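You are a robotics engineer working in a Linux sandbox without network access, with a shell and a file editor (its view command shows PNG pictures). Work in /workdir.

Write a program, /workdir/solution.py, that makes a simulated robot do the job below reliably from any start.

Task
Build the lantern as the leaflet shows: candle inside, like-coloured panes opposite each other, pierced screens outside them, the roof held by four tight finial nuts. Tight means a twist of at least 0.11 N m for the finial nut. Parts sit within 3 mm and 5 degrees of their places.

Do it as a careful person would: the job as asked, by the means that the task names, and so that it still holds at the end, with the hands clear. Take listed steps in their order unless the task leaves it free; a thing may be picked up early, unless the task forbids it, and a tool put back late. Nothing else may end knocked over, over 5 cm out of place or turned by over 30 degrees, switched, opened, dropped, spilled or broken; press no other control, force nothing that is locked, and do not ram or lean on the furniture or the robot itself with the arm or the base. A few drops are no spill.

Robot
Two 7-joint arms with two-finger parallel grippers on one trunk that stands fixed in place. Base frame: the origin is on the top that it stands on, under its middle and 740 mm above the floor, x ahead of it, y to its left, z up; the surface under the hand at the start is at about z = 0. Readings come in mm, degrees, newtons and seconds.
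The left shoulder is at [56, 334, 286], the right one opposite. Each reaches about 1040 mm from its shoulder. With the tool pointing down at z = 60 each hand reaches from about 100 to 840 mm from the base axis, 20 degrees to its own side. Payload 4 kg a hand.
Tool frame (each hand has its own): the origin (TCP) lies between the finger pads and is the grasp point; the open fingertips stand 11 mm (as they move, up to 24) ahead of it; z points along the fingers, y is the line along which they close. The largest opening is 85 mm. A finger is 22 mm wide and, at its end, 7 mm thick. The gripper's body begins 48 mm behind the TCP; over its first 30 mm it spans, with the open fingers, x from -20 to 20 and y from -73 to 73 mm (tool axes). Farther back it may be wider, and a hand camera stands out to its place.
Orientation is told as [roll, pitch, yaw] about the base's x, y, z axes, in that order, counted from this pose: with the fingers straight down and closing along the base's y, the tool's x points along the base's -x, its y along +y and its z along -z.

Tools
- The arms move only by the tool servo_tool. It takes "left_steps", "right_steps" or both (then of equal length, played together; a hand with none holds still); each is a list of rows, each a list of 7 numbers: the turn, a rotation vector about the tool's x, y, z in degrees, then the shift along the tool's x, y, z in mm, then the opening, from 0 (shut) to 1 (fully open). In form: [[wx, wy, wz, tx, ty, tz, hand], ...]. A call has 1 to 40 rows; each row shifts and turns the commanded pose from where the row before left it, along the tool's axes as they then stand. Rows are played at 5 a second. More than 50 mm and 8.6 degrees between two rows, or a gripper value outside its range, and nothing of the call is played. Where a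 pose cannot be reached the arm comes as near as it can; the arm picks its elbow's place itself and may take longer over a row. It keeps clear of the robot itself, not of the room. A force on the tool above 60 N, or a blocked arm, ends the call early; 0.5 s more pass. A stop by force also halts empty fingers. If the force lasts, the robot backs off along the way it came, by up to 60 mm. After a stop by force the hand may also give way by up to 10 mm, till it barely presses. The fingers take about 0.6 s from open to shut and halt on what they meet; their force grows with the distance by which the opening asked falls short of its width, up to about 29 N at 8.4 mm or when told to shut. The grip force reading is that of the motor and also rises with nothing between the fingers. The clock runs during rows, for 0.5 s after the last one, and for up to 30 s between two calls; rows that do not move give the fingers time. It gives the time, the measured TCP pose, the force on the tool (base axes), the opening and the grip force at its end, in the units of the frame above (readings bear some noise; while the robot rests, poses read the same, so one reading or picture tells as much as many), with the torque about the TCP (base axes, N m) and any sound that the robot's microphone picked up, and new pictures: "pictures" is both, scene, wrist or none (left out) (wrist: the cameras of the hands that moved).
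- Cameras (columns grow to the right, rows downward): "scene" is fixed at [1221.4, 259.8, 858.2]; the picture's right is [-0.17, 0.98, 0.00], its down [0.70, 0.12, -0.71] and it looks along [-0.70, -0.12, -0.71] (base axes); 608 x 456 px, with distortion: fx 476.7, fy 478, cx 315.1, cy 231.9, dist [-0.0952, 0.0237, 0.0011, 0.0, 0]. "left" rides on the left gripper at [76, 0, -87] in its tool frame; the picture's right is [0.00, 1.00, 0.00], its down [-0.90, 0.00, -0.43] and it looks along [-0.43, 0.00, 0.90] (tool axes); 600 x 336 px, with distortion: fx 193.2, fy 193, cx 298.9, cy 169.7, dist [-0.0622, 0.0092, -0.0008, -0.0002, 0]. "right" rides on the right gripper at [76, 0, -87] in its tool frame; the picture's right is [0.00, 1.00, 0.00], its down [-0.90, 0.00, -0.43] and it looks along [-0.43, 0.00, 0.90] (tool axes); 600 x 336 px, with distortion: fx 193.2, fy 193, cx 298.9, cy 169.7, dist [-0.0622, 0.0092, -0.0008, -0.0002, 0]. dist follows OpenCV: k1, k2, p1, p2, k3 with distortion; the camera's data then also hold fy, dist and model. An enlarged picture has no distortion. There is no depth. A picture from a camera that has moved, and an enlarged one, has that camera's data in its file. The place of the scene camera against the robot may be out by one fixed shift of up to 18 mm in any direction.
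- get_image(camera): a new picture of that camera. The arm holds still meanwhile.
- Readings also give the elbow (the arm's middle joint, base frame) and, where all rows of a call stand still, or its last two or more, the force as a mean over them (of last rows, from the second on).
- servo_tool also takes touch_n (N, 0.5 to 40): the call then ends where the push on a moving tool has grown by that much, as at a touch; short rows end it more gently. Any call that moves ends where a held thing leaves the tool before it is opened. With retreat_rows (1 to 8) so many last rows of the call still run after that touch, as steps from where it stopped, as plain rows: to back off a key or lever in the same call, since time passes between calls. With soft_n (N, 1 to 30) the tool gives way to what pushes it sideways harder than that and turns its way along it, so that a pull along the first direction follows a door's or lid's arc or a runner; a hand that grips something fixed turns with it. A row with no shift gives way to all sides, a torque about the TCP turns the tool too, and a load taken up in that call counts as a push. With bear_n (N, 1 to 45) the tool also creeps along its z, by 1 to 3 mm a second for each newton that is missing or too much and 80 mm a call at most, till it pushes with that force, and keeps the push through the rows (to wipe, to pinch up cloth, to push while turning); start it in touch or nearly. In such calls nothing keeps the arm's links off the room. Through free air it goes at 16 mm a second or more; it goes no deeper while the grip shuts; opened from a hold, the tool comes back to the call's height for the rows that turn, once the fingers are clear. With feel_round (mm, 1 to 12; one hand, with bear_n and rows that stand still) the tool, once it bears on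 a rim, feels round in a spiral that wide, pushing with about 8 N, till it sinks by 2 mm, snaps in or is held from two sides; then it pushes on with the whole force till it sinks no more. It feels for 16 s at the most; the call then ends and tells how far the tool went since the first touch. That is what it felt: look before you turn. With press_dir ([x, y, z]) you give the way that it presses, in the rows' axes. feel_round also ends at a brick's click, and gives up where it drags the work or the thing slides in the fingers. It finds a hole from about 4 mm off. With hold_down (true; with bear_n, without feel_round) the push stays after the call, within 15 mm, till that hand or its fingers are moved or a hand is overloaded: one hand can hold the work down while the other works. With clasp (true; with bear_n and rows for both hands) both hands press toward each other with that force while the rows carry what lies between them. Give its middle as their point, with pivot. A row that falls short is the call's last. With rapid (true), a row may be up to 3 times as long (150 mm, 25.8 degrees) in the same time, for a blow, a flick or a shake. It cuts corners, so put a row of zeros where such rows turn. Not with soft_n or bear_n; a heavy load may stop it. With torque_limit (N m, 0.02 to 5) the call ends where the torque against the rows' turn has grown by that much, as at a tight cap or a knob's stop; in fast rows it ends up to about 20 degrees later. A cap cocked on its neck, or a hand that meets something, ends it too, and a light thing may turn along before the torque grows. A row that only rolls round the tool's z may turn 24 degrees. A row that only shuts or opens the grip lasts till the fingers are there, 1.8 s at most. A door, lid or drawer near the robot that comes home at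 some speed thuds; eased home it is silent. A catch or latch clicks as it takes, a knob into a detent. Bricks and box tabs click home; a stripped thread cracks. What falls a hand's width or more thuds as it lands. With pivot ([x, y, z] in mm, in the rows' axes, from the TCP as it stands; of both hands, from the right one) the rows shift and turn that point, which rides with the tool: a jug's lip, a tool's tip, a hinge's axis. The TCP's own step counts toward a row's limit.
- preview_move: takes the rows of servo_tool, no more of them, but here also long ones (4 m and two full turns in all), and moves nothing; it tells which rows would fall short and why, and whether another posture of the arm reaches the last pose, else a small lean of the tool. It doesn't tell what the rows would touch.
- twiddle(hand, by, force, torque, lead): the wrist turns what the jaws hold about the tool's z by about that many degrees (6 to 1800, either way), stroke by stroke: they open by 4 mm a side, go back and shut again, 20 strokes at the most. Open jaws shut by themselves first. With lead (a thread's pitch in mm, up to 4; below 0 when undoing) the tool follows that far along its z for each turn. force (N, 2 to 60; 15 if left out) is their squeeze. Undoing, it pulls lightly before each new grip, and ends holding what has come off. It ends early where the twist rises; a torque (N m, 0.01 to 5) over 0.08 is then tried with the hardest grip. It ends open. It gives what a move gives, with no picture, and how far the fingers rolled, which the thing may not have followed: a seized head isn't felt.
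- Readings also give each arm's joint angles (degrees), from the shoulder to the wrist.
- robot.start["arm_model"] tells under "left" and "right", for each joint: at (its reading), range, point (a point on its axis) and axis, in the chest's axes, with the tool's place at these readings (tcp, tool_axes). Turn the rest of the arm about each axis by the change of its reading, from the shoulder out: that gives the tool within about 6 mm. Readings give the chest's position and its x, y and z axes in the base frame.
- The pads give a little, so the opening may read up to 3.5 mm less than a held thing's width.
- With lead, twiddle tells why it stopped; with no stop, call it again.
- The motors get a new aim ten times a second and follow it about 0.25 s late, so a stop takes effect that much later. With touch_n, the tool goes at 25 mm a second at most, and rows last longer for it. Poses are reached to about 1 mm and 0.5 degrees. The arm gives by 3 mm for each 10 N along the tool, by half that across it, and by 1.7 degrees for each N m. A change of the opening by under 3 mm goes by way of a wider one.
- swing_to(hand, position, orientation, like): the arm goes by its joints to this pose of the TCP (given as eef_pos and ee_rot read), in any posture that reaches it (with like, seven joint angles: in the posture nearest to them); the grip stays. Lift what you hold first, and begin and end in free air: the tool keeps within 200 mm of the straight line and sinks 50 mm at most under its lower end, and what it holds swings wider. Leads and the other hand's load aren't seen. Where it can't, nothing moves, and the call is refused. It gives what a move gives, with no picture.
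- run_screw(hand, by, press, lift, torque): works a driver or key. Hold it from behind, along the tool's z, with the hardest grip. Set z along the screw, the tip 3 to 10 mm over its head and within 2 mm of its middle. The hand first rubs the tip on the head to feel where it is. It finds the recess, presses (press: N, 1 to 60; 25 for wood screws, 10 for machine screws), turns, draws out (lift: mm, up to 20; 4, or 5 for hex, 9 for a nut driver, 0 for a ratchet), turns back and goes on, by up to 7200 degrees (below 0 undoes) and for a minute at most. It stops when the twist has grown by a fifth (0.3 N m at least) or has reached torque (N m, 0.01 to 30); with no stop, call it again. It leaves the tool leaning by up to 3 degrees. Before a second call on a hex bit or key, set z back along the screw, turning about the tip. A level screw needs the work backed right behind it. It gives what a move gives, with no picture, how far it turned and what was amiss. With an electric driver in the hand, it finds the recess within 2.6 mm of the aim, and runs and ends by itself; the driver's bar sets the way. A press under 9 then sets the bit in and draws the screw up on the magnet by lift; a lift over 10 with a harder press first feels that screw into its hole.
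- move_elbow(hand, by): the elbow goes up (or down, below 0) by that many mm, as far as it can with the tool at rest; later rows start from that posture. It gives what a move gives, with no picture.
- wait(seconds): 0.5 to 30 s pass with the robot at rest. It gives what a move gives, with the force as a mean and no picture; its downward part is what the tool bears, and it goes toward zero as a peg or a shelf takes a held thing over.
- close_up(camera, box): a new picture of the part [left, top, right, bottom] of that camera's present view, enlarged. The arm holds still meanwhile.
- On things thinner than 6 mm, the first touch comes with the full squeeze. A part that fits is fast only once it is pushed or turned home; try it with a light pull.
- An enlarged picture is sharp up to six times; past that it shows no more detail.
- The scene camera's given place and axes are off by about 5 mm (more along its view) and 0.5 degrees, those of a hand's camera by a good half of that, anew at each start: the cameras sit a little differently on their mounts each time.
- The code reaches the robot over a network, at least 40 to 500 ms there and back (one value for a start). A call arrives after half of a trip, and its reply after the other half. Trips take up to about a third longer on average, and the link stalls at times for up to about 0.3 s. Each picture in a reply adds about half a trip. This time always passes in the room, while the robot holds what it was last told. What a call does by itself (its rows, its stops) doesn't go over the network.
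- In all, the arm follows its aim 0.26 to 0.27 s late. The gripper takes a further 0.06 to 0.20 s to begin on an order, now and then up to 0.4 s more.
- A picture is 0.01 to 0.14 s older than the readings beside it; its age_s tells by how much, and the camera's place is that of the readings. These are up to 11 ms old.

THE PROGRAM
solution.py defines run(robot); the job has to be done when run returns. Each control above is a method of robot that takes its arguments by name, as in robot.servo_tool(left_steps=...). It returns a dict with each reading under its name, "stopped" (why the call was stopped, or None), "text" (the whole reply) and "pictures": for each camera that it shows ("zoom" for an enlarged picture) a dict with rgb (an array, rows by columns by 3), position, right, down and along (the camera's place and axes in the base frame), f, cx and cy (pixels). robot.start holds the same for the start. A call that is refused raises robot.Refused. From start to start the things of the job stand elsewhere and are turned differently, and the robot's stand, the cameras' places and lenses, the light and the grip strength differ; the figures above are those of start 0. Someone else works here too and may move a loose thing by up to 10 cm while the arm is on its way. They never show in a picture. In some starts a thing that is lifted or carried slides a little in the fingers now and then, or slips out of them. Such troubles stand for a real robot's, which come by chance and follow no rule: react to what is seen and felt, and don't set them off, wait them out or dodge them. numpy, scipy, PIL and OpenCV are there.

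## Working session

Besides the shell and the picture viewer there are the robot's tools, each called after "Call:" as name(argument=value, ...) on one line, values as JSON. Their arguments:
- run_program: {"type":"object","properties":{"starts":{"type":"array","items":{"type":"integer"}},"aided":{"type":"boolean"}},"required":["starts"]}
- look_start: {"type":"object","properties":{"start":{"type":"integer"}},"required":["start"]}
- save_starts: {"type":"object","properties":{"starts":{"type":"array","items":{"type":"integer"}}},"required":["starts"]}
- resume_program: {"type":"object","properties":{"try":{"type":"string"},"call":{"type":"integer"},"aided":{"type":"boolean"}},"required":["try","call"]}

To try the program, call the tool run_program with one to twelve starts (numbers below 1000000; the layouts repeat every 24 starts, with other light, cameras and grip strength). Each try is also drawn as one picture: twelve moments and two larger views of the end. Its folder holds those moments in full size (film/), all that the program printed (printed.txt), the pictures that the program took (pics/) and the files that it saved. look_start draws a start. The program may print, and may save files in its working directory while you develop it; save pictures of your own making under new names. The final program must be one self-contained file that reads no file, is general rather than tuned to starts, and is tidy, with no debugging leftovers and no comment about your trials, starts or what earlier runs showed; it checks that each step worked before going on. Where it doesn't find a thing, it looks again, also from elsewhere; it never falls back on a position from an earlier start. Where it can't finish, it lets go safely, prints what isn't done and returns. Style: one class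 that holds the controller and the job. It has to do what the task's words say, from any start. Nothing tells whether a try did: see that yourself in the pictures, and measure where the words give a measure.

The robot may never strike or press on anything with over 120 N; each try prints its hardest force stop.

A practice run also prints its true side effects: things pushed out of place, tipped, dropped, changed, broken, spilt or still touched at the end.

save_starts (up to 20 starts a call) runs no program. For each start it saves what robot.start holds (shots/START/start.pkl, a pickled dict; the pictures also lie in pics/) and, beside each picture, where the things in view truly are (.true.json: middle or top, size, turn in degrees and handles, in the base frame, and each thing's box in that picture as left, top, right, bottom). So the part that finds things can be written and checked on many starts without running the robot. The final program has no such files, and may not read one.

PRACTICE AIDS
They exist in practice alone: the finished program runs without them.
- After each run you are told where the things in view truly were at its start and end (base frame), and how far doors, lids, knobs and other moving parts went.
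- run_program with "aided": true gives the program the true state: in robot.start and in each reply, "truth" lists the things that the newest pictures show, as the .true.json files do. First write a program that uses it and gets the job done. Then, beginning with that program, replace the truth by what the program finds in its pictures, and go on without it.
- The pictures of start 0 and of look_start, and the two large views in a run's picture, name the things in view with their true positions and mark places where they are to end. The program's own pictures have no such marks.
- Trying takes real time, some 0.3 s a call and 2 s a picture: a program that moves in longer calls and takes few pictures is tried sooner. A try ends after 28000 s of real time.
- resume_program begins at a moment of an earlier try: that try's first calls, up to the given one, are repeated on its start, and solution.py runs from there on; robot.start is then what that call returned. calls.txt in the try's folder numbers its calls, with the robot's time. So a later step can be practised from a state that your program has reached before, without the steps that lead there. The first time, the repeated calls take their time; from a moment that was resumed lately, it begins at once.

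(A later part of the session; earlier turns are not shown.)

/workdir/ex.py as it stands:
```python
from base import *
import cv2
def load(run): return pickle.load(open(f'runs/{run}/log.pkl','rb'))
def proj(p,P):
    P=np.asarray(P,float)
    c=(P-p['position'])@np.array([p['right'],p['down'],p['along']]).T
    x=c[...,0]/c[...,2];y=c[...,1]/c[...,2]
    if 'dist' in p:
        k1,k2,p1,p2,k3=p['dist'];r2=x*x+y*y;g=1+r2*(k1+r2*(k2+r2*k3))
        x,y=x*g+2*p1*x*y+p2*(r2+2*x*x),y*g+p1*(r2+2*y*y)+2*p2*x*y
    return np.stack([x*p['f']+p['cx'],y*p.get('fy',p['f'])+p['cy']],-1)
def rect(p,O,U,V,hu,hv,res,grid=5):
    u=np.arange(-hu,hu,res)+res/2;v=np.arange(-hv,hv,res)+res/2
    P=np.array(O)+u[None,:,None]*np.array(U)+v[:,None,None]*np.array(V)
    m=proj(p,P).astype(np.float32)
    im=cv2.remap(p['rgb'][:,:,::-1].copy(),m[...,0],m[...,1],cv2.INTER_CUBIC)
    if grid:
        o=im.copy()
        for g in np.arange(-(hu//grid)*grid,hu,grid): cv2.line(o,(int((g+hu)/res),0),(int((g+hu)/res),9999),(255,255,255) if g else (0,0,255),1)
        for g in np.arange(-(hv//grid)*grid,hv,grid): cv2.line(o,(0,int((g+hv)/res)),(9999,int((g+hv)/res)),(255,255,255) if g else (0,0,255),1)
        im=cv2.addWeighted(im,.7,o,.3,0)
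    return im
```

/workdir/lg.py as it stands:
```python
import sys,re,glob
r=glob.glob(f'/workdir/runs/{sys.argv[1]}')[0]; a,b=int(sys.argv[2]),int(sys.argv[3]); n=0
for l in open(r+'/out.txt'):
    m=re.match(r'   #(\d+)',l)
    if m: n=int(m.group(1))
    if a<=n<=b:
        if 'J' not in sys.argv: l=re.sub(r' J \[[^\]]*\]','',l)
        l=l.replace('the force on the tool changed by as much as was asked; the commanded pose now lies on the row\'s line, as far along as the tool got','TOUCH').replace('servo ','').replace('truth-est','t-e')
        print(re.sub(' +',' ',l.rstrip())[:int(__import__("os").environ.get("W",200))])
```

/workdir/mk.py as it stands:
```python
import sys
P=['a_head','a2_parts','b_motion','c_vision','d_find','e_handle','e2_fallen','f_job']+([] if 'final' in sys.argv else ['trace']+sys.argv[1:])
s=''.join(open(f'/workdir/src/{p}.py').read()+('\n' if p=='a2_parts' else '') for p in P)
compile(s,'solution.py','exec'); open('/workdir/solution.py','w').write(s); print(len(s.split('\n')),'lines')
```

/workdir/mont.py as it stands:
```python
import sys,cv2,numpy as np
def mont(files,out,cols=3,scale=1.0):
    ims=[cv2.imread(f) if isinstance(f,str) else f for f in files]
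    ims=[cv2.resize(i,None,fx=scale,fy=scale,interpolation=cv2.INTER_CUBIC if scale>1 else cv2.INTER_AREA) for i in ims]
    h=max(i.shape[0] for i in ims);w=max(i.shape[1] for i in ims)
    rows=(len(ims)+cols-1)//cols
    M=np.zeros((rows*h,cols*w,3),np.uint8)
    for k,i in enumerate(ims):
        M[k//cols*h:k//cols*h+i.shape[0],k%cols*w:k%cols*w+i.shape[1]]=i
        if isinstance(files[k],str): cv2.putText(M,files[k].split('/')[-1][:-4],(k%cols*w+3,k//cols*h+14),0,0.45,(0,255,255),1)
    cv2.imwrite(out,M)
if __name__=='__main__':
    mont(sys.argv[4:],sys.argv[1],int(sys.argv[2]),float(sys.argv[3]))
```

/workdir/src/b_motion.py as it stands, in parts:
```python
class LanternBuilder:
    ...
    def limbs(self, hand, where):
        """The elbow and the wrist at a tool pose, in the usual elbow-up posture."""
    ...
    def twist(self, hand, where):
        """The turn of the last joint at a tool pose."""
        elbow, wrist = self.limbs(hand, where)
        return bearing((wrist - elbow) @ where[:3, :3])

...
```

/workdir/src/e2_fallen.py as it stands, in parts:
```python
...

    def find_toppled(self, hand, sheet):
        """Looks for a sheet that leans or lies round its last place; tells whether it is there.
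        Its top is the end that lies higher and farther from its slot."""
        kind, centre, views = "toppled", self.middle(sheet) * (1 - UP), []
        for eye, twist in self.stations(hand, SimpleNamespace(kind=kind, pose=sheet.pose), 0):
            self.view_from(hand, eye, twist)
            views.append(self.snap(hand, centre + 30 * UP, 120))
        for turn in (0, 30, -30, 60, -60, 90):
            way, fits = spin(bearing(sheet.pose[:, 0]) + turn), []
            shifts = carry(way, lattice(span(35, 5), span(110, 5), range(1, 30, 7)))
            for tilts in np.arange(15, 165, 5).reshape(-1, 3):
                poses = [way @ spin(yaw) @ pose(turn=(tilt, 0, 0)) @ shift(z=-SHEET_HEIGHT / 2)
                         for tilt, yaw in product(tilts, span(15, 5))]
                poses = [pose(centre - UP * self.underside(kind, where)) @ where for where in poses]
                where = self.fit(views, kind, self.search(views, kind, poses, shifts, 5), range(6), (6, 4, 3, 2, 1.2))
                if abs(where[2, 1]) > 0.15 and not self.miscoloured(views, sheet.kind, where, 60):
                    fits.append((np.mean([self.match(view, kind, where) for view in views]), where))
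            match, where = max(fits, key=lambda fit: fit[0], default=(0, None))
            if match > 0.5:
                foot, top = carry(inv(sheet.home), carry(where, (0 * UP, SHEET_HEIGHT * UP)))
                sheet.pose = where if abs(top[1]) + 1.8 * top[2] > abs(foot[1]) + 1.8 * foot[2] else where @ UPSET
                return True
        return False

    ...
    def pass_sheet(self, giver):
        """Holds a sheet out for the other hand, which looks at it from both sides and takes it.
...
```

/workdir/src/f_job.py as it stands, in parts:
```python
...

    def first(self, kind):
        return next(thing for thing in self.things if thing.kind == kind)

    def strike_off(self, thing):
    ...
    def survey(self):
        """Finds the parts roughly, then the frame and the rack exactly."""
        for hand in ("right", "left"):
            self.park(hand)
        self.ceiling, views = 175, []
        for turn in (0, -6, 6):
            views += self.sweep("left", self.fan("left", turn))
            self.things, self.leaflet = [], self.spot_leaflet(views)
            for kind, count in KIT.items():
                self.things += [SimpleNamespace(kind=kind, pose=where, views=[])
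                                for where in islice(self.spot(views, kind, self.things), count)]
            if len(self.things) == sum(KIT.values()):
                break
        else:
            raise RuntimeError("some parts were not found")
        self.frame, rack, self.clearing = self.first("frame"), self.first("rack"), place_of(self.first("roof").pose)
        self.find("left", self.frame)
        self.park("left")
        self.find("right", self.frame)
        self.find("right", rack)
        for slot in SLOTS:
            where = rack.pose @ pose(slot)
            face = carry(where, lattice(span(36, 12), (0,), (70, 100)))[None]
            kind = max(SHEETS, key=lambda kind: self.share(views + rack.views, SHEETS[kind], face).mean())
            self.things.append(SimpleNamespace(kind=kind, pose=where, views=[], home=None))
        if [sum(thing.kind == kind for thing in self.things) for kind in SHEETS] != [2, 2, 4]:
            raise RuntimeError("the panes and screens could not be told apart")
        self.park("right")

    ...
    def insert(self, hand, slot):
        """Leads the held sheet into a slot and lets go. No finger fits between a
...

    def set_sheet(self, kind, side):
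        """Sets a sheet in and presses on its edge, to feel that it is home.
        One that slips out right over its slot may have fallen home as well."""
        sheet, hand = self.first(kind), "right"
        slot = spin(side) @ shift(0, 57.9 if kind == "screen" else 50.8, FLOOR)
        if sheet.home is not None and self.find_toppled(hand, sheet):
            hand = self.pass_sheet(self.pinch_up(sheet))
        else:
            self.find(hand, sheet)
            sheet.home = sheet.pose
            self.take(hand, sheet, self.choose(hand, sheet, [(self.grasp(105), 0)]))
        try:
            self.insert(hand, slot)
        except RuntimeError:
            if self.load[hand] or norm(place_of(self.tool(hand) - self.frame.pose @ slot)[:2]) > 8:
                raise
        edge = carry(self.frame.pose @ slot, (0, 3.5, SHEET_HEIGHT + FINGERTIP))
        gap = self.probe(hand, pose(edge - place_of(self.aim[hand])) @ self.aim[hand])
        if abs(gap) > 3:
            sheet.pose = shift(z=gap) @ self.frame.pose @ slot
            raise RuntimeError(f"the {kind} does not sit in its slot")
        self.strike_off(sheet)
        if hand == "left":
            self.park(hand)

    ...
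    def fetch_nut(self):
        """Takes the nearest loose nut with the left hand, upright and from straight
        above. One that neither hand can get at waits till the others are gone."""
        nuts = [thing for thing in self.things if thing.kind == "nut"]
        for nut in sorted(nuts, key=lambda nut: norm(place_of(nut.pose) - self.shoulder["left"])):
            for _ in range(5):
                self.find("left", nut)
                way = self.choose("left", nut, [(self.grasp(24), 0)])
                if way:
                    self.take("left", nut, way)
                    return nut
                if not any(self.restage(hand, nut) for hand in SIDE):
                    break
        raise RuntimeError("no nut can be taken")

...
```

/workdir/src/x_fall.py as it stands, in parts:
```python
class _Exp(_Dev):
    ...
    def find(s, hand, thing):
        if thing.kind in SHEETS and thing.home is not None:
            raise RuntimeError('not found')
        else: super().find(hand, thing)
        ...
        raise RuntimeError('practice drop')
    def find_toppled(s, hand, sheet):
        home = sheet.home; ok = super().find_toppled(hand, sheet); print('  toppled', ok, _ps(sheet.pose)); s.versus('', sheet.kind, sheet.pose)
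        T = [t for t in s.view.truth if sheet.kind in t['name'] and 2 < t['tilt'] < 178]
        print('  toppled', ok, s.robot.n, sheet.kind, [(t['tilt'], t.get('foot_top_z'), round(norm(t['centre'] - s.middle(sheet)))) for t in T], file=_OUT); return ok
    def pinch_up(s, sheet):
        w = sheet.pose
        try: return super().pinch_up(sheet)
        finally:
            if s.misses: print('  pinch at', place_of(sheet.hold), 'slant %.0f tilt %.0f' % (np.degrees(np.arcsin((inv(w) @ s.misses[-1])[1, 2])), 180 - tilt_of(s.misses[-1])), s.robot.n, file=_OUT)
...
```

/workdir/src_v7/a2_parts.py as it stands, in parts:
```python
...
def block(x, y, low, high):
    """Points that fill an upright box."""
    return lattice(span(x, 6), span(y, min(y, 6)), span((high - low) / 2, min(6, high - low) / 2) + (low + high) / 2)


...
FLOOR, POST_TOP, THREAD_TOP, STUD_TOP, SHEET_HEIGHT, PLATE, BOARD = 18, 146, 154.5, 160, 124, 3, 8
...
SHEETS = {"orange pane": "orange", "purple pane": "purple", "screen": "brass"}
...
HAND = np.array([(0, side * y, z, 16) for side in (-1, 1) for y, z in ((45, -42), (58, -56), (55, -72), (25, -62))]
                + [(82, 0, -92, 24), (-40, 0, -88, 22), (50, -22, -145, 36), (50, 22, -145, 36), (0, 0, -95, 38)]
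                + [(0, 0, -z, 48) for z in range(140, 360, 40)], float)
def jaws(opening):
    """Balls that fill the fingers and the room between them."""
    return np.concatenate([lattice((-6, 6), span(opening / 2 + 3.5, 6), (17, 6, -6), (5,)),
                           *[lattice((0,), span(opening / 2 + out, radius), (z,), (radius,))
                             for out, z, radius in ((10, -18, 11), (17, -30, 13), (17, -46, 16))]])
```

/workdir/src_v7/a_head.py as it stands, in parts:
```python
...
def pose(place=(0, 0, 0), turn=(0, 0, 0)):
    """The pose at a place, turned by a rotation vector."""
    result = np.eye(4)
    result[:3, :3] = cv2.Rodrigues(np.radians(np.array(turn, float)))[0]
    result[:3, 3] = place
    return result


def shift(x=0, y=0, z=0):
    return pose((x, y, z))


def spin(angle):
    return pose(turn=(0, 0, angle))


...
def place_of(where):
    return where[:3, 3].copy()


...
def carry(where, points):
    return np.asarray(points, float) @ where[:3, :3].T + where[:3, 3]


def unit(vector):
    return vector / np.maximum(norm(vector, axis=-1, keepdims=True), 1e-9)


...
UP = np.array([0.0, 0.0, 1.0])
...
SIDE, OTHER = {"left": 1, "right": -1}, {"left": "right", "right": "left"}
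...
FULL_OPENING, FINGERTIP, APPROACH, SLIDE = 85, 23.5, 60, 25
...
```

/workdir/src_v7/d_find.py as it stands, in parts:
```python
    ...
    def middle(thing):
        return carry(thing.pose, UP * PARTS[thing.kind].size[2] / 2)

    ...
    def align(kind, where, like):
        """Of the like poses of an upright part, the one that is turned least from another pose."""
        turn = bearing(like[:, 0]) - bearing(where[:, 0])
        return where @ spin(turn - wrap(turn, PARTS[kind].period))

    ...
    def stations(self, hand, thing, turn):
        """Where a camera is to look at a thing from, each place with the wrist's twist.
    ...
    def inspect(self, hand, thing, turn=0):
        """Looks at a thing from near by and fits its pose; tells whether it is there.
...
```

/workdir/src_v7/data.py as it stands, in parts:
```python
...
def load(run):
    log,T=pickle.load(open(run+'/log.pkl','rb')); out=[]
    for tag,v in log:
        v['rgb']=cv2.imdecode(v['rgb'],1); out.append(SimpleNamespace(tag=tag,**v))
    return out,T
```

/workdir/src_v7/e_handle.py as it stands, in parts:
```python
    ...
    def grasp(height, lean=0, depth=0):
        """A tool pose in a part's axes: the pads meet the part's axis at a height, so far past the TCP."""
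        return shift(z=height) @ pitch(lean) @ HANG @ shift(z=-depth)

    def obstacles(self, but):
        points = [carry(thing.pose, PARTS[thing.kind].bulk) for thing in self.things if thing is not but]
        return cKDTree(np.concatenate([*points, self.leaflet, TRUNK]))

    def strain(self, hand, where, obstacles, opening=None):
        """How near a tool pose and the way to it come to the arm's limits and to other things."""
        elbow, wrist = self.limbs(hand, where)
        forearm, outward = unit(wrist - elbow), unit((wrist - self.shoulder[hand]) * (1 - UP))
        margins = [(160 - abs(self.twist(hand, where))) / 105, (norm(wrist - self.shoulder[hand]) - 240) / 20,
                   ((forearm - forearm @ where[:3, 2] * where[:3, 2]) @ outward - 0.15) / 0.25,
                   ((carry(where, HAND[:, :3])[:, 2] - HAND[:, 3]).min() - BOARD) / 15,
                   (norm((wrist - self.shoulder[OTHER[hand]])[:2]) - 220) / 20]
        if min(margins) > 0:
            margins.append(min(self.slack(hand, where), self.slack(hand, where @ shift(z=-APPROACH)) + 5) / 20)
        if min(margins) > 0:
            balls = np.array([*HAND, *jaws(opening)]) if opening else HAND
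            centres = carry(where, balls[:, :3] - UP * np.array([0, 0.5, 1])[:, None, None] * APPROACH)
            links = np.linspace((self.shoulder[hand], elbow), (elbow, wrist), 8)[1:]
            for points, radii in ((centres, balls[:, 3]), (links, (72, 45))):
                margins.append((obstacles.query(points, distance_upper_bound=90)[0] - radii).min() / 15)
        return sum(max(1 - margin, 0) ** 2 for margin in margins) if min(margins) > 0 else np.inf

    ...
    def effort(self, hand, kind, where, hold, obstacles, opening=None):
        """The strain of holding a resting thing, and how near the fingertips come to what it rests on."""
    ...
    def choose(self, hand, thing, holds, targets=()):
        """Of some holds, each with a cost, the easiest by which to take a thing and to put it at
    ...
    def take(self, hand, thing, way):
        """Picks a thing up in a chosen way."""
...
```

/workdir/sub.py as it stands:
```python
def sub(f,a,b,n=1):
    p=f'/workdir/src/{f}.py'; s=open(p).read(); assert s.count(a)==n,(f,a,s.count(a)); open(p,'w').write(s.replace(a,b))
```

```bash
cd /workdir; W=170 python3 lg.py 037_start5 62 71 J | head -30; ls shots | tr '\n' ' '; ls shots/5 shots/5/pics; python3 -c "
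import json;print(json.load(open('/workdir/shots/5/pics/000_scene.true.json')))" | cut -c1-900; cat geo1.py | head -30
```

```text
 #62 134s r [372.7, 61.3, 123.6] [0.2, -0.3, -103.7] o 3.0 F [0.1, 0.8, 0.2] J [ 31 42 -34 90 26 57 3]
 #63 135s r [372.7, 61.3, 123.8] [0.2, -0.3, -103.7] o 13.9 F [-0.8, -0.1, -0.4] J [ 31 42 -34 90 26 57 3]
 #64 137s r [372.3, 60.5, 176.4] [0.2, -0.3, -103.7] o 13.9 F [-0.6, 0.4, 0.3] J [ 30 38 -35 86 23 64 6]
 #65 139s r [372.3, 60.5, 176.3] [0.2, -0.3, -103.7] o 0.1 F [-0.2, -1.1, -0.5] J [ 30 38 -35 86 23 64 6]
 #66 140s r [369.0, 61.7, 173.8] [0.2, -0.3, -103.7] o 0.1 F [0.2, 0.2, -0.9] J [ 31 38 -35 86 23 64 5]
 #67 142s r [369.5, 62.6, 165.9] [0.2, -0.3, -103.7] o 0.1 F [-0.1, 0.3, 0.3] J [ 31 38 -35 87 24 63 5] stopped in row 9 (right hand): TOUCH
 #68 143s r [369.3, 62.3, 195.5] [0.2, -0.3, -103.7] o 0.1 F [-0.1, 0.1, -0.6] J [ 31 36 -36 84 22 67 6]
 probe 0.4
STEP set_sheet ['orange pane', 180] # 68 cpu 16
 #69 147s r [84.9, -166.6, 207.8] [0.0, 0.1, -97.7] o 84.8 F [0.5, 0.2, 0.1] J [ 25 -18 -40 136 -13 58 26]
 match #70 orange pane 0.70 [ 91. -88.2 8. ] y136.8 t0.0
 inspect right orange pane True [ 91. -88.2 8. ] y136.8 t0.0
 orange pane t-e [ 3. -1.8 0. ] yaw 0.2 tilt 0 0.0
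 choose orange pane None 0.0s
orange pane 2 the orange pane can't be taken where it is
 #71 149s l [437.6, 397.7, 375.3] [-0.1, 0.0, -180.0] o 84.8 F [0.6, -0.5, -0.1] J [-17 10 -8 83 1 87 9]
0 1 10 11 12 13 14 15 16 17 18 19 2 20 21 22 23 3 4 5 6 7 8 9 shots/5:
pics
start.pkl

shots/5/pics:
000_left.json
000_left.png
000_left.true.json
000_right.json
000_right.png
000_right.true.json
000_scene.json
000_scene.png
000_scene.true.json
{'time_s': 0.0, 'things': [{'name': 'lantern frame', 'centre': [422.0, 49.0, 80.0], 'size': [140.0, 140.0, 160.0], 'yaw': -104.0, 'tilt': 0, 'foot_top_z': [0.0, 160.0], 'box': [234, 185, 305, 272]}, {'name': 'pierced screen', 'centre': [187.0, -180.0, 70.0], 'size': [90.0, 2.0, 124.0], 'yaw': -43.0, 'tilt': 1, 'foot_top_z': [8.0, 132.0], 'box': [172, 146, 204, 188]}, {'name': 'pierced screen', 'centre': [223.0, -142.0, 70.0], 'size': [90.0, 2.0, 124.0], 'yaw': -43.0, 'tilt': 1, 'foot_top_z': [8.0, 132.0], 'box': [184, 150, 217, 196]}, {'name': 'pierced screen', 'centre': [259.0, -104.0, 70.0], 'size': [90.0, 2.0, 124.0], 'yaw': -43.0, 'tilt': 1, 'foot_top_z': [8.0, 132.0], 'box': [197, 159, 230, 205]}, {'name': 'pierced screen', 'centre': [294.0, -67.0, 70.0], 'size': [90.0, 2.0, 124.0], 'yaw': -43.0, 'tilt': 1, 'foot_top_z': [8.0, 132.0], 'box': [210, 168, 243, 215]}, {'name': 'orange p
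from ex import *
from scipy.optimize import least_squares
from scipy.ndimage import map_coordinates, gaussian_filter
from mont import mont
L=[l for l in load('005_start0')+load('007_start0') if not l[0].startswith('full')]
names=['x','y','yaw','mx','my','mz','rx','ry','rz','a','w','top','bz','ro','ri','rh','fin0','fin1','fin2','fl','fz']
x0=np.array([372.6,146.7,-17,0,0,0,0,0,0,54,8.2,142,10,29.5,25.5,18,-7.2,.25,6.9,5,142.])
def cam(p,x):
    C=np.array([p['right'],p['down'],p['along']]).T
    q=dict(p); q['position']=p['position']+C@x[3:6]; C=C@rv(x[6:9]); q['right'],q['down'],q['along']=C.T; return q
def model(x):
    d=dict(zip(names,x)); P=[];T=[];K=[]
    def seg(a,b,n,k):
        a=np.array(a,float);b=np.array(b,float)
        for t in np.linspace(.1,.9,n): P.append(a+t*(b-a));T.append((b-a)/np.linalg.norm(b-a));K.append(k)
    a,w,z=d['a'],d['w'],d['top']
    for sx in(1,-1):
        for sy in(1,-1):
            for e in(1,-1):
                seg([sx*a+e*w,sy*a-w,z],[sx*a+e*w,sy*a+w,z],8,0); seg([sx*a-w,sy*a+e*w,z],[sx*a+w,sy*a+e*w,z],8,0)
            for f in('fin0','fin1','fin2'):
                seg([sx*(a+d[f]),sy*(a-w-1),d['fz']],[sx*(a+d[f]),sy*(a-w-4.5),d['fz']],4,1)
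                seg([sx*(a-w-1),sy*(a+d[f]),d['fz']],[sx*(a-w-4.5),sy*(a+d[f]),d['fz']],4,1)
    for e in(1,-1):
        seg([e*70,-35,d['bz']],[e*70,35,d['bz']],15,2);seg([-35,e*70,d['bz']],[35,e*70,d['bz']],15,2)
    for r in('ro','ri'):
        for t in np.arange(0,6.28,.2): P.append([d[r]*np.cos(t),d[r]*np.sin(t),d['rh']]);T.append([-np.sin(t),np.cos(t),0]);K.append(2)
    Q=rz(x[2]); return np.array(P)@Q.T+[x[0],x[1],0],np.array(T)@Q.T,np.array(K)
x=x0.copy()
G=[gaussian_filter(np.log(p['rgb'].astype(float)+20),(.8,.8,0)) for _,_,p,_ in L]
```

```bash
cd /workdir && W=190 python3 lg.py 037_start1 262 276 J | head -30;  W=260 python3 lg.py 037_start1 366 401 J | grep -v "match\|HELD\|t-e" | head -60
```

```text
 #262 654s r [316.6, -169.0, 207.3] [0.2, 0.3, -148.0] o 85.3 F [-0.8, 1.1, 0.0] J [ 21 7 -12 120 2 53 -2]
 match #263 screen 0.37 [ 374. -131.8 8. ] y131.8 t0.0
 inspect right screen False [ 379.9 -130. 8. ] y134.6 t0.0
 screen t-e [ -7.9 -11. 0. ] yaw -2.6 tilt 2 0.0
STEP sweep ['right'] # 263 cpu 201
 #264 657s r [401.5, -159.7, 379.0] [0.2, 0.2, -153.3] o 85.3 F [0.8, 0.1, -0.3] J [ 19 9 -10 83 2 88 -2]
 #266 660s r [332.2, -91.3, 380.4] [0.3, 0.1, -139.0] o 85.3 F [0.3, 0.9, 0.2] J [ 27 7 -17 86 2 87 -3]
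 #268 662s r [264.7, -160.1, 382.4] [0.0, 0.2, -140.2] o 85.3 F [-0.4, -0.4, -0.4] J [ 23 -7 -14 98 -2 88 3]
 #270 664s r [333.0, -228.4, 383.2] [-0.2, 0.0, -159.5] o 85.3 F [0.9, 0.5, 0.6] J [14 -3 -5 96 0 88 1]
 #272 667s r [252.1, -270.3, 205.4] [0.2, 0.2, -128.9] o 85.3 F [-0.4, -0.8, 0.4] J [ 15 -7 -2 134 0 53 34]
 match #273 screen 0.37 [ 294.9 -213.3 8. ] y131.9 t0.0
 inspect right screen False [ 300. -212. 8.] y132.0 t0.0
 screen t-e [-5. 2. 0.] yaw 0.0 tilt 2 0.0
 #274 669s r [287.8, -238.7, 205.7] [0.2, 0.3, -125.6] o 85.3 F [0.5, -1.0, 0.4] J [ 17 -1 -4 128 0 52 33]
 match #275 screen 0.54 [ 331.8 -176.2 8. ] y131.9 t0.0
 inspect right screen True [ 331.8 -176.2 8. ] y131.9 t0.0
 screen t-e [2.2 1.2 0. ] yaw 0.1 tilt 2 0.0
 choose screen None 0.0s
screen 1 the screen can't be taken where it is
 #276 671s l [441.0, 401.2, 374.2] [0.1, 0.1, -179.9] o 0.0 F [-0.5, -1.1, -0.1] J [-26 11 -20 82 4 87 7]
 #367 966s r [340.0, -369.8, 377.7] [-0.1, 0.2, 180.0] o 84.7 F [-0.5, 0.3, 0.7] J [-41 -4 -29 97 -2 87 12]
 #368 971s l [374.6, -149.0, 146.1] [51.0, 0.1, 131.0] o 14.7 F [0.3, 11.0, 39.1] J [ 14 61 -40 72 -17 65 19]
screen 4 the left arm could not get to [ 372. -149. 126.]
 #369 976s l [433.8, 398.7, 359.4] [-0.4, 0.4, -179.9] o 11.2 F [0.3, -0.1, 0.1] J [-24 10 -17 87 3 84 7]
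the left arm could not get to [440. 400. 376.]
 #370 978s l [440.6, 399.3, 375.6] [0.1, 0.0, -179.9] o 11.2 F [1.3, 0.1, 0.2] J [-24 11 -17 82 3 87 7]
 #371 979s r [340.2, -369.4, 376.7] [-0.1, 0.2, -180.0] o 84.7 F [0.4, -0.4, -0.6] J [-40 -4 -29 97 -2 86 12]
STEP set_sheet ['screen', 270] # 371 cpu 856
 #372 983s r [304.4, -271.4, 312.0] [0.1, 0.2, 85.9] o 84.7 F [-0.6, -0.3, -0.5] J [-53 -12 -53 111 -9 76 -92]
 #374 986s r [409.8, -198.4, 312.7] [0.1, -0.1, 98.5] o 84.7 F [0.4, 0.2, 0.3] J [ -26 19 -62 94 17 78 -120]
 #376 993s r [375.6, -133.4, 313.4] [-0.2, 0.2, -46.5] o 84.7 F [-0.4, 0.7, -0.4] J [ -18 51 -108 94 48 101 47]
 #378 996s r [257.3, -174.2, 313.7] [0.2, -0.1, -33.8] o 84.7 F [-0.2, -0.6, -0.1] J [ -26 47 -124 111 38 98 44]
 toppled True [ 264.5 -243.3 8.5] y130.5 t50.7
 #380 1027s l [440.3, 400.2, 376.3] [0.2, 0.0, -179.9] o 11.2 F [0.4, 0.0, 0.3] J [-24 11 -17 82 3 88 8]
 #381 1030s r [361.8, -156.8, 138.1] [-40.6, -0.7, -49.6] o 13.5 F [-1.6, -1.4, 9.2] J [ 5 63 -61 82 36 104 58]
 #382 1031s r [360.4, -158.1, 135.6] [-40.4, -0.7, -49.5] o 14.0 F [-3.4, -1.5, 4.8] J [ 5 63 -61 83 36 103 58] stopped in row 3 (right hand): TOUCH
 rack [([271.0, -146.0, 15.0], 41.0)]
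 #384 1032s r [361.7, -157.2, 135.7] [-40.5, -0.6, -49.4] o 13.6 F [-5.6, -2.3, 6.4] J [ 5 63 -61 82 36 103 59]
 #385 1033s r [365.1, -154.4, 136.3] [-40.9, -1.0, -49.2] o 13.6 F [-4.4, -2.2, 4.1] J [ 6 63 -60 81 36 104 59]
screen 4 the fingers don't get round the screen
 #386 1035s l [440.3, 399.9, 375.8] [0.2, 0.0, -179.9] o 11.2 F [0.1, 0.1, 1.0] J [-24 11 -17 82 3 88 7]
 #387 1040s r [340.6, -368.0, 375.7] [0.0, -0.2, -179.9] o 14.4 F [1.1, -0.4, 0.8] J [-46 -4 -34 97 -2 86 12]
STEP set_sheet ['screen', 270] # 387 cpu 908
 #388 1045s r [307.1, -270.1, 313.6] [0.2, 0.2, 86.0] o 85.0 F [-0.6, 0.3, 0.6] J [-58 -12 -57 110 -10 77 -90]
 #390 1047s r [409.2, -197.0, 312.4] [0.1, -0.1, 98.6] o 85.0 F [0.3, 0.0, 0.5] J [ -28 20 -66 94 19 79 -122]
 #392 1055s r [377.2, -131.5, 313.2] [-0.1, 0.1, -46.3] o 85.0 F [-0.7, 0.1, 0.5] J [ -18 50 -107 93 48 101 48]
 #394 1057s r [256.6, -172.1, 313.0] [-0.1, 0.1, -33.7] o 85.0 F [0.8, -0.4, 0.8] J [ -26 47 -123 111 38 98 44]
 toppled True [ 266.7 -244. 8.4] y131.8 t50.7
 #396 1092s r [339.5, -367.5, 376.1] [-0.2, 0.0, 180.0] o 85.0 F [0.2, -0.3, -0.2] J [ -85 27 -111 96 25 93 -26]
 #397 1098s swing r [340.2, -369.6, 376.1] [0.2, 0.0, -179.8] o 85.0 F [0.2, -0.8, 0.0] J [-6 -4 1 98 0 86 8]
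 #398 1102s l [384.6, -162.4, 199.3] [50.6, 4.2, 128.1] o 11.2 F [-0.5, 0.3, -0.7] J [ 16 58 -40 66 -18 71 19]
 #399 1105s move_ l [384.4, -162.5, 199.5] [50.6, 4.2, 128.1] o 11.2 F [-0.4, -0.8, 0.7] J [ 31 52 -5 67 -45 80 35] left hand out of reach, approached as far as the arm can: row 1
 #400 1106s l [384.9, -166.9, 142.4] [50.7, 0.6, 131.3] o 8.3 F [-4.4, -0.4, 28.7] J [ 31 56 -5 69 -46 76 35]
screen 4 the left arm could not get to [ 387. -163. 126.]
 #401 1111s l [442.0, 401.2, 365.5] [-0.8, -0.5, -179.5] o 11.5 F [-0.1, -0.1, 0.5] J [10 11 25 85 -4 86 14]
```

```bash
cd /workdir && for r in 025_start53 030_start77; do grep -A9 "STEP set_sheet \['orange pane', 180\]" runs/$r/out.txt | cut -c1-250; done; grep -l "trunk\|the robot itself" runs/0[23]*/out.txt | head -20; grep -h "trunk\|the robot itself" runs/03[1-4]*/out.txt | grep -v "hardest press" | cut -c1-420 | head
```

```text
STEP set_sheet ['orange pane', 180] # 90 cpu 22
   #91 182s servo r [81.6, -163.9, 207.7] [0.0, 0.3, -97.9] o 85.0 F [0.1, -0.2, -0.5] J [ 21 -19 -43 136 -15  58  28] 
     match #92 orange pane 0.70 [ 93.5 -90.1   8. ] y137.0 t0.0
  inspect right orange pane True [ 93.5 -90.1   8. ] y137.0 t0.0
  choose orange pane ('take tw19 lean0 hold', '[  0.   0. 105.] y180.0 t180.0', False) 0.0s
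   #93 185s servo r [92.5, -89.8, 173.6] [0.1, 0.0, -43.0] o 26.0 F [-0.5, 0.2, -0.2] J [ 33   6 -52 131   7  45  47] 
     match #94 orange pane 0.91 [ 93.9 -90.8   8. ] y-43.2 t0.0
  confirm orange pane True [ 0.  -0.1  0. ]
   #95 186s servo r [93.7, -90.0, 165.6] [0.1, 0.0, -43.0] o 26.0 F [-0.1, -0.4, 0.2] J [ 34   8 -52 132   9  43  45] 
   #96 190s servo r [93.5, -90.6, 113.3] [0.1, 0.0, -43.0] o 26.0 F [-0.1, -0.6, -0.4] J [ 46  17 -44 138  23  32  29] 
STEP set_sheet ['orange pane', 180] # 98 cpu 24
   #99 200s servo r [82.6, -164.2, 207.1] [0.0, 0.3, -97.9] o 85.3 F [0.0, -0.7, 0.1] J [ 19 -19 -44 136 -16  58  29] 
     match #100 orange pane 0.68 [ 93.7 -90.5   8. ] y136.6 t0.0
  inspect right orange pane True [ 93.7 -90.5   8. ] y136.6 t0.0
  choose orange pane ('take tw19 lean0 hold', '[  0.   0. 105.] y180.0 t180.0', False) 0.0s
   #101 203s servo r [93.1, -90.8, 172.9] [0.2, 0.0, -43.3] o 26.5 F [0.2, -0.8, -0.7] J [ 31   7 -54 131   8  45  46] 
     match #102 orange pane 0.77 [ 93.8 -90.6   8. ] y-43.4 t0.0
  confirm orange pane True [ 0. -0.  0.]
   #103 204s servo r [93.3, -90.4, 164.8] [0.1, 0.0, -43.3] o 26.5 F [0.8, -0.1, 0.4] J [ 33   8 -54 132  10  43  43] 
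   #104 207s servo r [93.0, -90.5, 113.0] [0.0, 0.0, -43.4] o 26.5 F [0.1, 0.1, 0.5] J [ 45  18 -45 138  24  32  28] 
runs/024_start29/out.txt
runs/024_start30/out.txt
runs/024_start42/out.txt
runs/024_start43/out.txt
runs/035_start7/out.txt
```

```bash
cd /workdir && python3 - <<'E'
from sub import sub
sub('a2_parts','TRUNK = block(24, 24, 0, 600)','TRUNK = block(6, 6, 0, 600)')
E
cat > /tmp/f8.py <<'E'
import sys; sys.path.insert(0,'/workdir')
from show import *
import json
class R: Refused=KeyError
for n in range(24):
    R.start=pickle.load(open(f'/workdir/shots/{n}/start.pkl','rb')); b=LanternBuilder(R)
    T=[]
    for c in ('scene','left','right'):
        for t in json.load(open(f'/workdir/shots/{n}/pics/000_{c}.true.json'))['things']:
            if not any(t['name']==u['name'] and norm(np.subtract(t['centre'],u['centre']))<3 for u in T): T.append(t)
    S=[t for t in T if 'pane' in t['name'] or 'screen' in t['name']]
    c=np.mean([t['centre'] for t in S],0); yaw=S[0]['yaw']
    fr=[t for t in T if 'frame' in t['name']][0]
    rack=pose(c*(1-UP)+8*UP)@spin(yaw+180)
    b.things=[SimpleNamespace(kind='rack',pose=rack),SimpleNamespace(kind='frame',pose=pose(np.array(fr['centre'])*(1-UP))@spin(fr['yaw']))]
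    sh=[SimpleNamespace(kind=t['name'].replace('pierced ',''),pose=pose(np.array(t['centre'])-62*UP)@spin(t['yaw'])) for t in S]
    b.things+=sh; out=[]
    for s in sh:
        ob=b.obstacles(s); out.append(min(b.effort('right',s.kind,s.pose@spin(a),b.grasp(105),ob,26) for a in (0,180)))
    ob=b.obstacles(None); F=b.things[1].pose
    seats={h:max(min(b.strain(h,F@spin(sd)@shift(0,57.9,FLOOR+45)@spin(a)@b.grasp(105),ob) for a in (0,180)) for sd in (0,90,180,270)) for h in SIDE}
    print(n,len(S),c.round(),np.round(out,2),{k:round(v,2) for k,v in seats.items()})
E
python3 /tmp/f8.py
```

```text
0 8 [ 286. -140.   70.] [0.28 0.28 0.29 0.29 0.29 0.24 0.24 0.24] {'left': np.float64(0.0), 'right': np.float64(0.1)}
1 8 [ 279. -138.   70.] [0.26 0.26 0.26 0.27 0.26 0.24 0.25 0.25] {'left': np.float64(0.02), 'right': np.float64(0.04)}
2 8 [ 278. -134.   70.] [0.26 0.24 0.24 0.25 0.24 0.24 0.24 0.24] {'left': np.float64(0.1), 'right': 0}
3 8 [ 276. -130.   70.] [0.26 0.26 0.27 0.27 0.24 0.25 0.25 0.25] {'left': np.float64(0.06), 'right': np.float64(0.02)}
4 8 [ 228. -105.   70.] [0.6  0.25 0.25 0.25 0.24 0.24 0.24 0.24] {'left': np.float64(0.01), 'right': np.float64(0.03)}
5 8 [194. -78.  70.] [ inf 0.23 0.25 0.25 0.25 0.25 0.25 0.25] {'left': 0, 'right': np.float64(0.04)}
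6 8 [ 273. -137.   70.] [0.31 0.25 0.25 0.24 0.24 0.24 0.24 0.23] {'left': np.float64(0.05), 'right': 0}
7 8 [237. -90.  70.] [0.33 0.23 0.24 0.24 0.23 0.23 0.24 0.24] {'left': np.float64(0.03), 'right': 0}
8 8 [ 234. -106.   70.] [0.49 0.25 0.25 0.25 0.23 0.24 0.24 0.23] {'left': np.float64(0.08), 'right': np.float64(0.06)}
9 8 [ 275. -143.   70.] [0.38 0.26 0.25 0.25 0.23 0.24 0.25 0.25] {'left': 0, 'right': np.float64(0.0)}
10 8 [ 266. -143.   70.] [0.28 0.28 0.28 0.27 1.01 0.24 0.24 0.23] {'left': np.float64(0.03), 'right': np.float64(0.1)}
11 8 [ 269. -135.   70.] [0.3  0.29 0.3  0.3  0.62 0.25 0.24 0.23] {'left': np.float64(0.09), 'right': np.float64(0.03)}
12 8 [ 233. -100.   70.] [0.58 0.23 0.24 0.25 0.23 0.23 0.25 0.25] {'left': np.float64(0.09), 'right': np.float64(0.0)}
13 8 [ 278. -134.   70.] [0.27 0.28 0.28 0.27 0.26 0.24 0.24 0.25] {'left': np.float64(0.08), 'right': np.float64(0.01)}
14 8 [ 277. -128.   70.] [0.24 0.25 0.25 0.24 0.25 0.25 0.25 0.23] {'left': np.float64(0.1), 'right': np.float64(0.0)}
15 8 [ 286. -138.   70.] [0.27 0.28 0.28 0.27 0.23 0.25 0.25 0.23] {'left': np.float64(0.06), 'right': 0}
16 8 [ 280. -142.   70.] [0.29 0.29 0.29 0.29 0.49 0.25 0.25 0.23] {'left': 0, 'right': np.float64(0.07)}
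17 8 [ 268. -138.   70.] [0.27 0.27 0.27 0.28 0.5  0.25 0.25 0.25] {'left': 0, 'right': np.float64(0.06)}
18 8 [ 275. -132.   70.] [0.26 0.27 0.27 0.28 0.25 0.25 0.23 0.23] {'left': 0, 'right': np.float64(0.02)}
19 8 [ 233. -114.   70.] [0.68 0.25 0.25 0.26 0.37 0.24 0.24 0.23] {'left': np.float64(0.01), 'right': 0}
20 8 [ 264. -134.   70.] [0.27 0.27 0.27 0.26 0.38 0.25 0.25 0.23] {'left': np.float64(0.03), 'right': np.float64(0.0)}
21 8 [ 285. -146.   70.] [0.26 0.26 0.26 0.27 0.24 0.24 0.24 0.24] {'left': np.float64(0.02), 'right': np.float64(0.0)}
22 8 [ 279. -138.   70.] [0.26 0.26 0.26 0.27 0.26 0.24 0.25 0.52] {'left': np.float64(0.0), 'right': np.float64(0.09)}
23 8 [ 281. -138.   70.] [0.31 0.3  0.29 0.91 0.35 0.24 0.24 0.23] {'left': np.float64(0.0), 'right': np.float64(0.0)}
```

```bash
cd /workdir && cat >> /tmp/f8.py <<'E'
    for s,o in zip(sh,out):
        if o>0.55:
            for a in (0,180):
                where=s.pose@spin(a)@b.grasp(105); hand='right'; ob=b.obstacles(s)
                elbow, wrist = b.limbs(hand, where)
                forearm, outward = unit(wrist - elbow), unit((wrist - b.shoulder[hand]) * (1 - UP))
                m = [(160 - abs(b.twist(hand, where))) / 105, (norm(wrist - b.shoulder[hand]) - 240) / 20, ((forearm - forearm @ where[:3, 2] * where[:3, 2]) @ outward - 0.15) / 0.25]
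                balls = np.array([*HAND, *jaws(26)]); centres = carry(where, balls[:, :3] - UP * np.array([0, 0.5, 1])[:, None, None] * APPROACH)
                links = np.linspace((b.shoulder[hand], elbow), (elbow, wrist), 8)[1:]
                d=ob.query(centres)[0]-balls[:,3]; e=ob.query(links)[0]-(72,45)
                print('     ',place_of(s.pose),a,np.round(m,2),d.min().round(1),balls[d.min(0).argmin()],e.min(0).round())
E
python3 /tmp/f8.py | grep "^ "
```

```text
      [ 226. -207.    8.] 0 [0.91 0.39 1.11] 7.9 [  0.  45. -42.  16.] [221. 250.]
      [ 226. -207.    8.] 180 [0.43 0.39 1.11] 7.9 [  0. -45. -42.  16.] [221. 250.]
      [ 187. -180.    8.] 0 [ 1.05 -0.04  1.07] 7.9 [  0.  45. -42.  16.] [230. 206.]
      [ 187. -180.    8.] 180 [ 0.28 -0.04  1.07] 7.9 [  0. -45. -42.  16.] [230. 206.]
      [ 166. -160.    8.] 0 [1.11 0.12 1.09] 7.8 [  0.  45. -42.  16.] [212. 177.]
      [ 166. -160.    8.] 180 [0.22 0.12 1.09] 7.8 [  0. -45. -42.  16.] [212. 177.]
      [ 170. -155.    8.] 0 [1.08 0.39 1.11] 7.5 [  0.  45. -42.  16.] [217. 177.]
      [ 170. -155.    8.] 180 [0.25 0.39 1.11] 7.5 [  0. -45. -42.  16.] [217. 177.]
      [ 222. -201.    8.] 0 [0.97 0.4  1.11] 7.9 [  0.  45. -42.  16.] [227. 246.]
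      [ 222. -201.    8.] 180 [0.36 0.4  1.11] 7.9 [  0. -45. -42.  16.] [227. 246.]
      [ 231. -216.    8.] 0 [0.88 0.35 1.11] 7.7 [  0.  45. -42.  16.] [217. 250.]
      [ 231. -216.    8.] 180 [0.46 0.35 1.11] 7.7 [  0. -45. -42.  16.] [217. 250.]
      [ 381. -122.    8.] 0 [0.76 8.31 1.88] 1.2 [  0.  58. -56.  16.] [207. 230.]
      [ 381. -122.    8.] 180 [0.57 8.31 1.88] 1.2 [  0. -58. -56.  16.] [207. 230.]
```

```bash
cd /workdir && python3 - <<'E'
from sub import sub
sub('e_handle','(norm(wrist - self.shoulder[hand]) - 240) / 20','(norm(wrist - self.shoulder[hand]) - 225) / 35')
sub('e2_fallen','''    def find_toppled(self, hand, sheet):
        """Looks for a sheet that leans or lies round its last place; tells whether it is there.
        Its top is the end that lies higher and farther from its slot."""
        kind, centre, views = "toppled", self.middle(sheet) * (1 - UP), []
        for eye, twist in self.stations(hand, SimpleNamespace(kind=kind, pose=sheet.pose), 0):
''','''    def find_toppled(self, hand, sheet, aside):
        """Looks for a sheet that leans or lies so far aside from its last place; tells whether it is there.
        Its top is the end that lies higher and farther from its slot."""
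        kind, views = "toppled", []
        guess = SimpleNamespace(kind=kind, pose=pose(aside * sheet.home[:3, 1]) @ sheet.pose)
        centre = self.middle(guess) * (1 - UP)
        for eye, twist in self.stations(hand, guess, 0):
''')
sub('f_job','''    def set_sheet(self, kind, side):
        """Sets a sheet in and presses on its edge, to feel that it is home.
        One that slips out right over its slot may have fallen home as well."""
        sheet, hand = self.first(kind), "right"
        slot = spin(side) @ shift(0, 57.9 if kind == "screen" else 50.8, FLOOR)
        if sheet.home is not None and self.find_toppled(hand, sheet):
            hand = self.pass_sheet(self.pinch_up(sheet))
        else:
            self.find(hand, sheet)
            sheet.home = sheet.pose
            self.take(hand, sheet, self.choose(hand, sheet, [(self.grasp(105), 0)]))
        try:
''','''    def fetch_sheet(self, kind):
        """Takes a sheet by its top, and gives the hand that holds it. One that has left the rack before
        may have toppled. If one that hasn't stands elsewhere, the rack has moved with all that is in it."""
        sheet, hand = self.first(kind), "right"
        if sheet.home is not None:
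            toppled = self.find_toppled(hand, sheet, 0)
            if not toppled and not self.inspect(hand, sheet):
                toppled = any(self.find_toppled(hand, sheet, aside) for aside in (-120, 120))
            if toppled:
                return self.pass_sheet(self.pinch_up(sheet))
        seen = SimpleNamespace(**vars(sheet))
        self.find(hand, seen)
        sheet = min(self.all(kind), key=lambda sheet: norm(place_of(sheet.pose - seen.pose)))
        if sheet.home is None and norm(place_of(sheet.pose - seen.pose)) > 4:
            motion = seen.pose @ inv(self.align(kind, sheet.pose, seen.pose))
            for thing in self.all("rack", *SHEETS):
                thing.pose = motion @ thing.pose
        sheet.pose, sheet.home, sheet.views = seen.pose, seen.pose, seen.views
        self.take(hand, sheet, self.choose(hand, sheet, [(self.grasp(105), 0), (self.grasp(112), 0.7)]))
        return hand

    def set_sheet(self, kind, side):
        """Sets a sheet in and presses on its edge, to feel that it is home.
        One that slips out right over its slot may have fallen home as well."""
        hand = self.fetch_sheet(kind)
        sheet, slot = self.load[hand], spin(side) @ shift(0, 57.9 if kind == "screen" else 50.8, FLOOR)
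        try:
''')
sub('f_job','''    def first(self, kind):
        return next(thing for thing in self.things if thing.kind == kind)
''','''    def every(self, *kinds):
        return [thing for thing in self.things if thing.kind in kinds]

    def first(self, kind):
        return self.every(kind)[0]
''')
sub('f_job','self.all(','self.every(',2)
sub('f_job','[sum(thing.kind == kind for thing in self.things) for kind in SHEETS]','[len(self.every(kind)) for kind in SHEETS]')
sub('f_job','''        nuts = [thing for thing in self.things if thing.kind == "nut"]
        for nut in sorted(nuts, key=''','''        for nut in sorted(self.every("nut"), key=''')
sub('x_fall','''    def find_toppled(s, hand, sheet):
        home = sheet.home; ok = super().find_toppled(hand, sheet)''','''    def find_toppled(s, hand, sheet, aside):
        home = sheet.home; ok = super().find_toppled(hand, sheet, aside)''')
E
python3 /tmp/f8.py | grep -v "^ " | cut -c1-75 | sed -n '5,6p;11,13p;20p;24p'; grep -A6 "STEP set_sheet \['screen', 270\]" runs/030_start77/out.txt | cut -c1-200;  grep -A9 "STEP set_sheet \['screen', 270\]" runs/030_start77/out.txt | tail -3| cut -c1-200
```

```text
4 8 [ 228. -105.   70.] [0.35 0.25 0.25 0.25 0.24 0.24 0.24 0.24] {'left': 
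5 8 [194. -78.  70.] [0.58 0.23 0.25 0.25 0.25 0.25 0.25 0.25] {'left': 0, 
10 8 [ 266. -143.   70.] [0.28 0.28 0.28 0.27 0.48 0.24 0.24 0.23] {'left':
11 8 [ 269. -135.   70.] [0.3  0.29 0.3  0.3  0.37 0.25 0.24 0.23] {'left':
12 8 [ 233. -100.   70.] [0.34 0.23 0.24 0.25 0.23 0.23 0.25 0.25] {'left':
19 8 [ 233. -114.   70.] [0.39 0.25 0.25 0.26 0.28 0.24 0.24 0.23] {'left':
23 8 [ 281. -138.   70.] [0.31 0.3  0.29 0.91 0.27 0.24 0.24 0.23] {'left':
STEP set_sheet ['screen', 270] # 212 cpu 33
   #213 463s servo r [138.0, -239.1, 205.8] [-0.3, 0.1, -129.9] o 84.8 F [-0.6, 0.4, -0.3] J [ 44 -21  -2 142  -1  58   4] 
     match #214 screen 0.67 [ 188.1 -179.3    8. ] y136.7 t0.0
  inspect right screen True [ 188.1 -179.3    8. ] y136.7 t0.0
  choose screen ('take tw49 lean0 hold', '[  0.   0. 105.] y180.0 t180.0', False) 0.0s
   #215 468s servo r [187.6, -180.2, 171.8] [0.1, 0.1, -43.3] o 26.1 F [-0.5, 0.7, -0.6] J [ 61  -4  11 139   1  44  86] 
     match #216 screen 0.75 [ 188.1 -179.5    8. ] y-43.3 t0.0
  confirm screen True [ 0.1 -0.1  0. ]
   #217 469s servo r [188.0, -180.1, 163.7] [0.1, 0.1, -43.4] o 26.1 F [-0.2, -0.3, 0.3] J [ 61  -2  11 140   1  42  87] 
   #218 472s servo r [188.7, -179.8, 111.7] [0.1, 0.1, -43.4] o 26.1 F [-0.7, 0.4, -0.3] J [ 23  10 -29 145  10  27  75] 
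```

```bash
cd /workdir && python3 - <<'E'
from sub import sub
sub('f_job','''        sheet, hand = self.first(kind), "right"
        if sheet.home is not None:''','''        sheet, hand = min(self.every(kind), key=lambda sheet: sheet.home is None), "right"
        if sheet.home is not None:''')
E
python3 mk.py
```

```text
1453 lines
```

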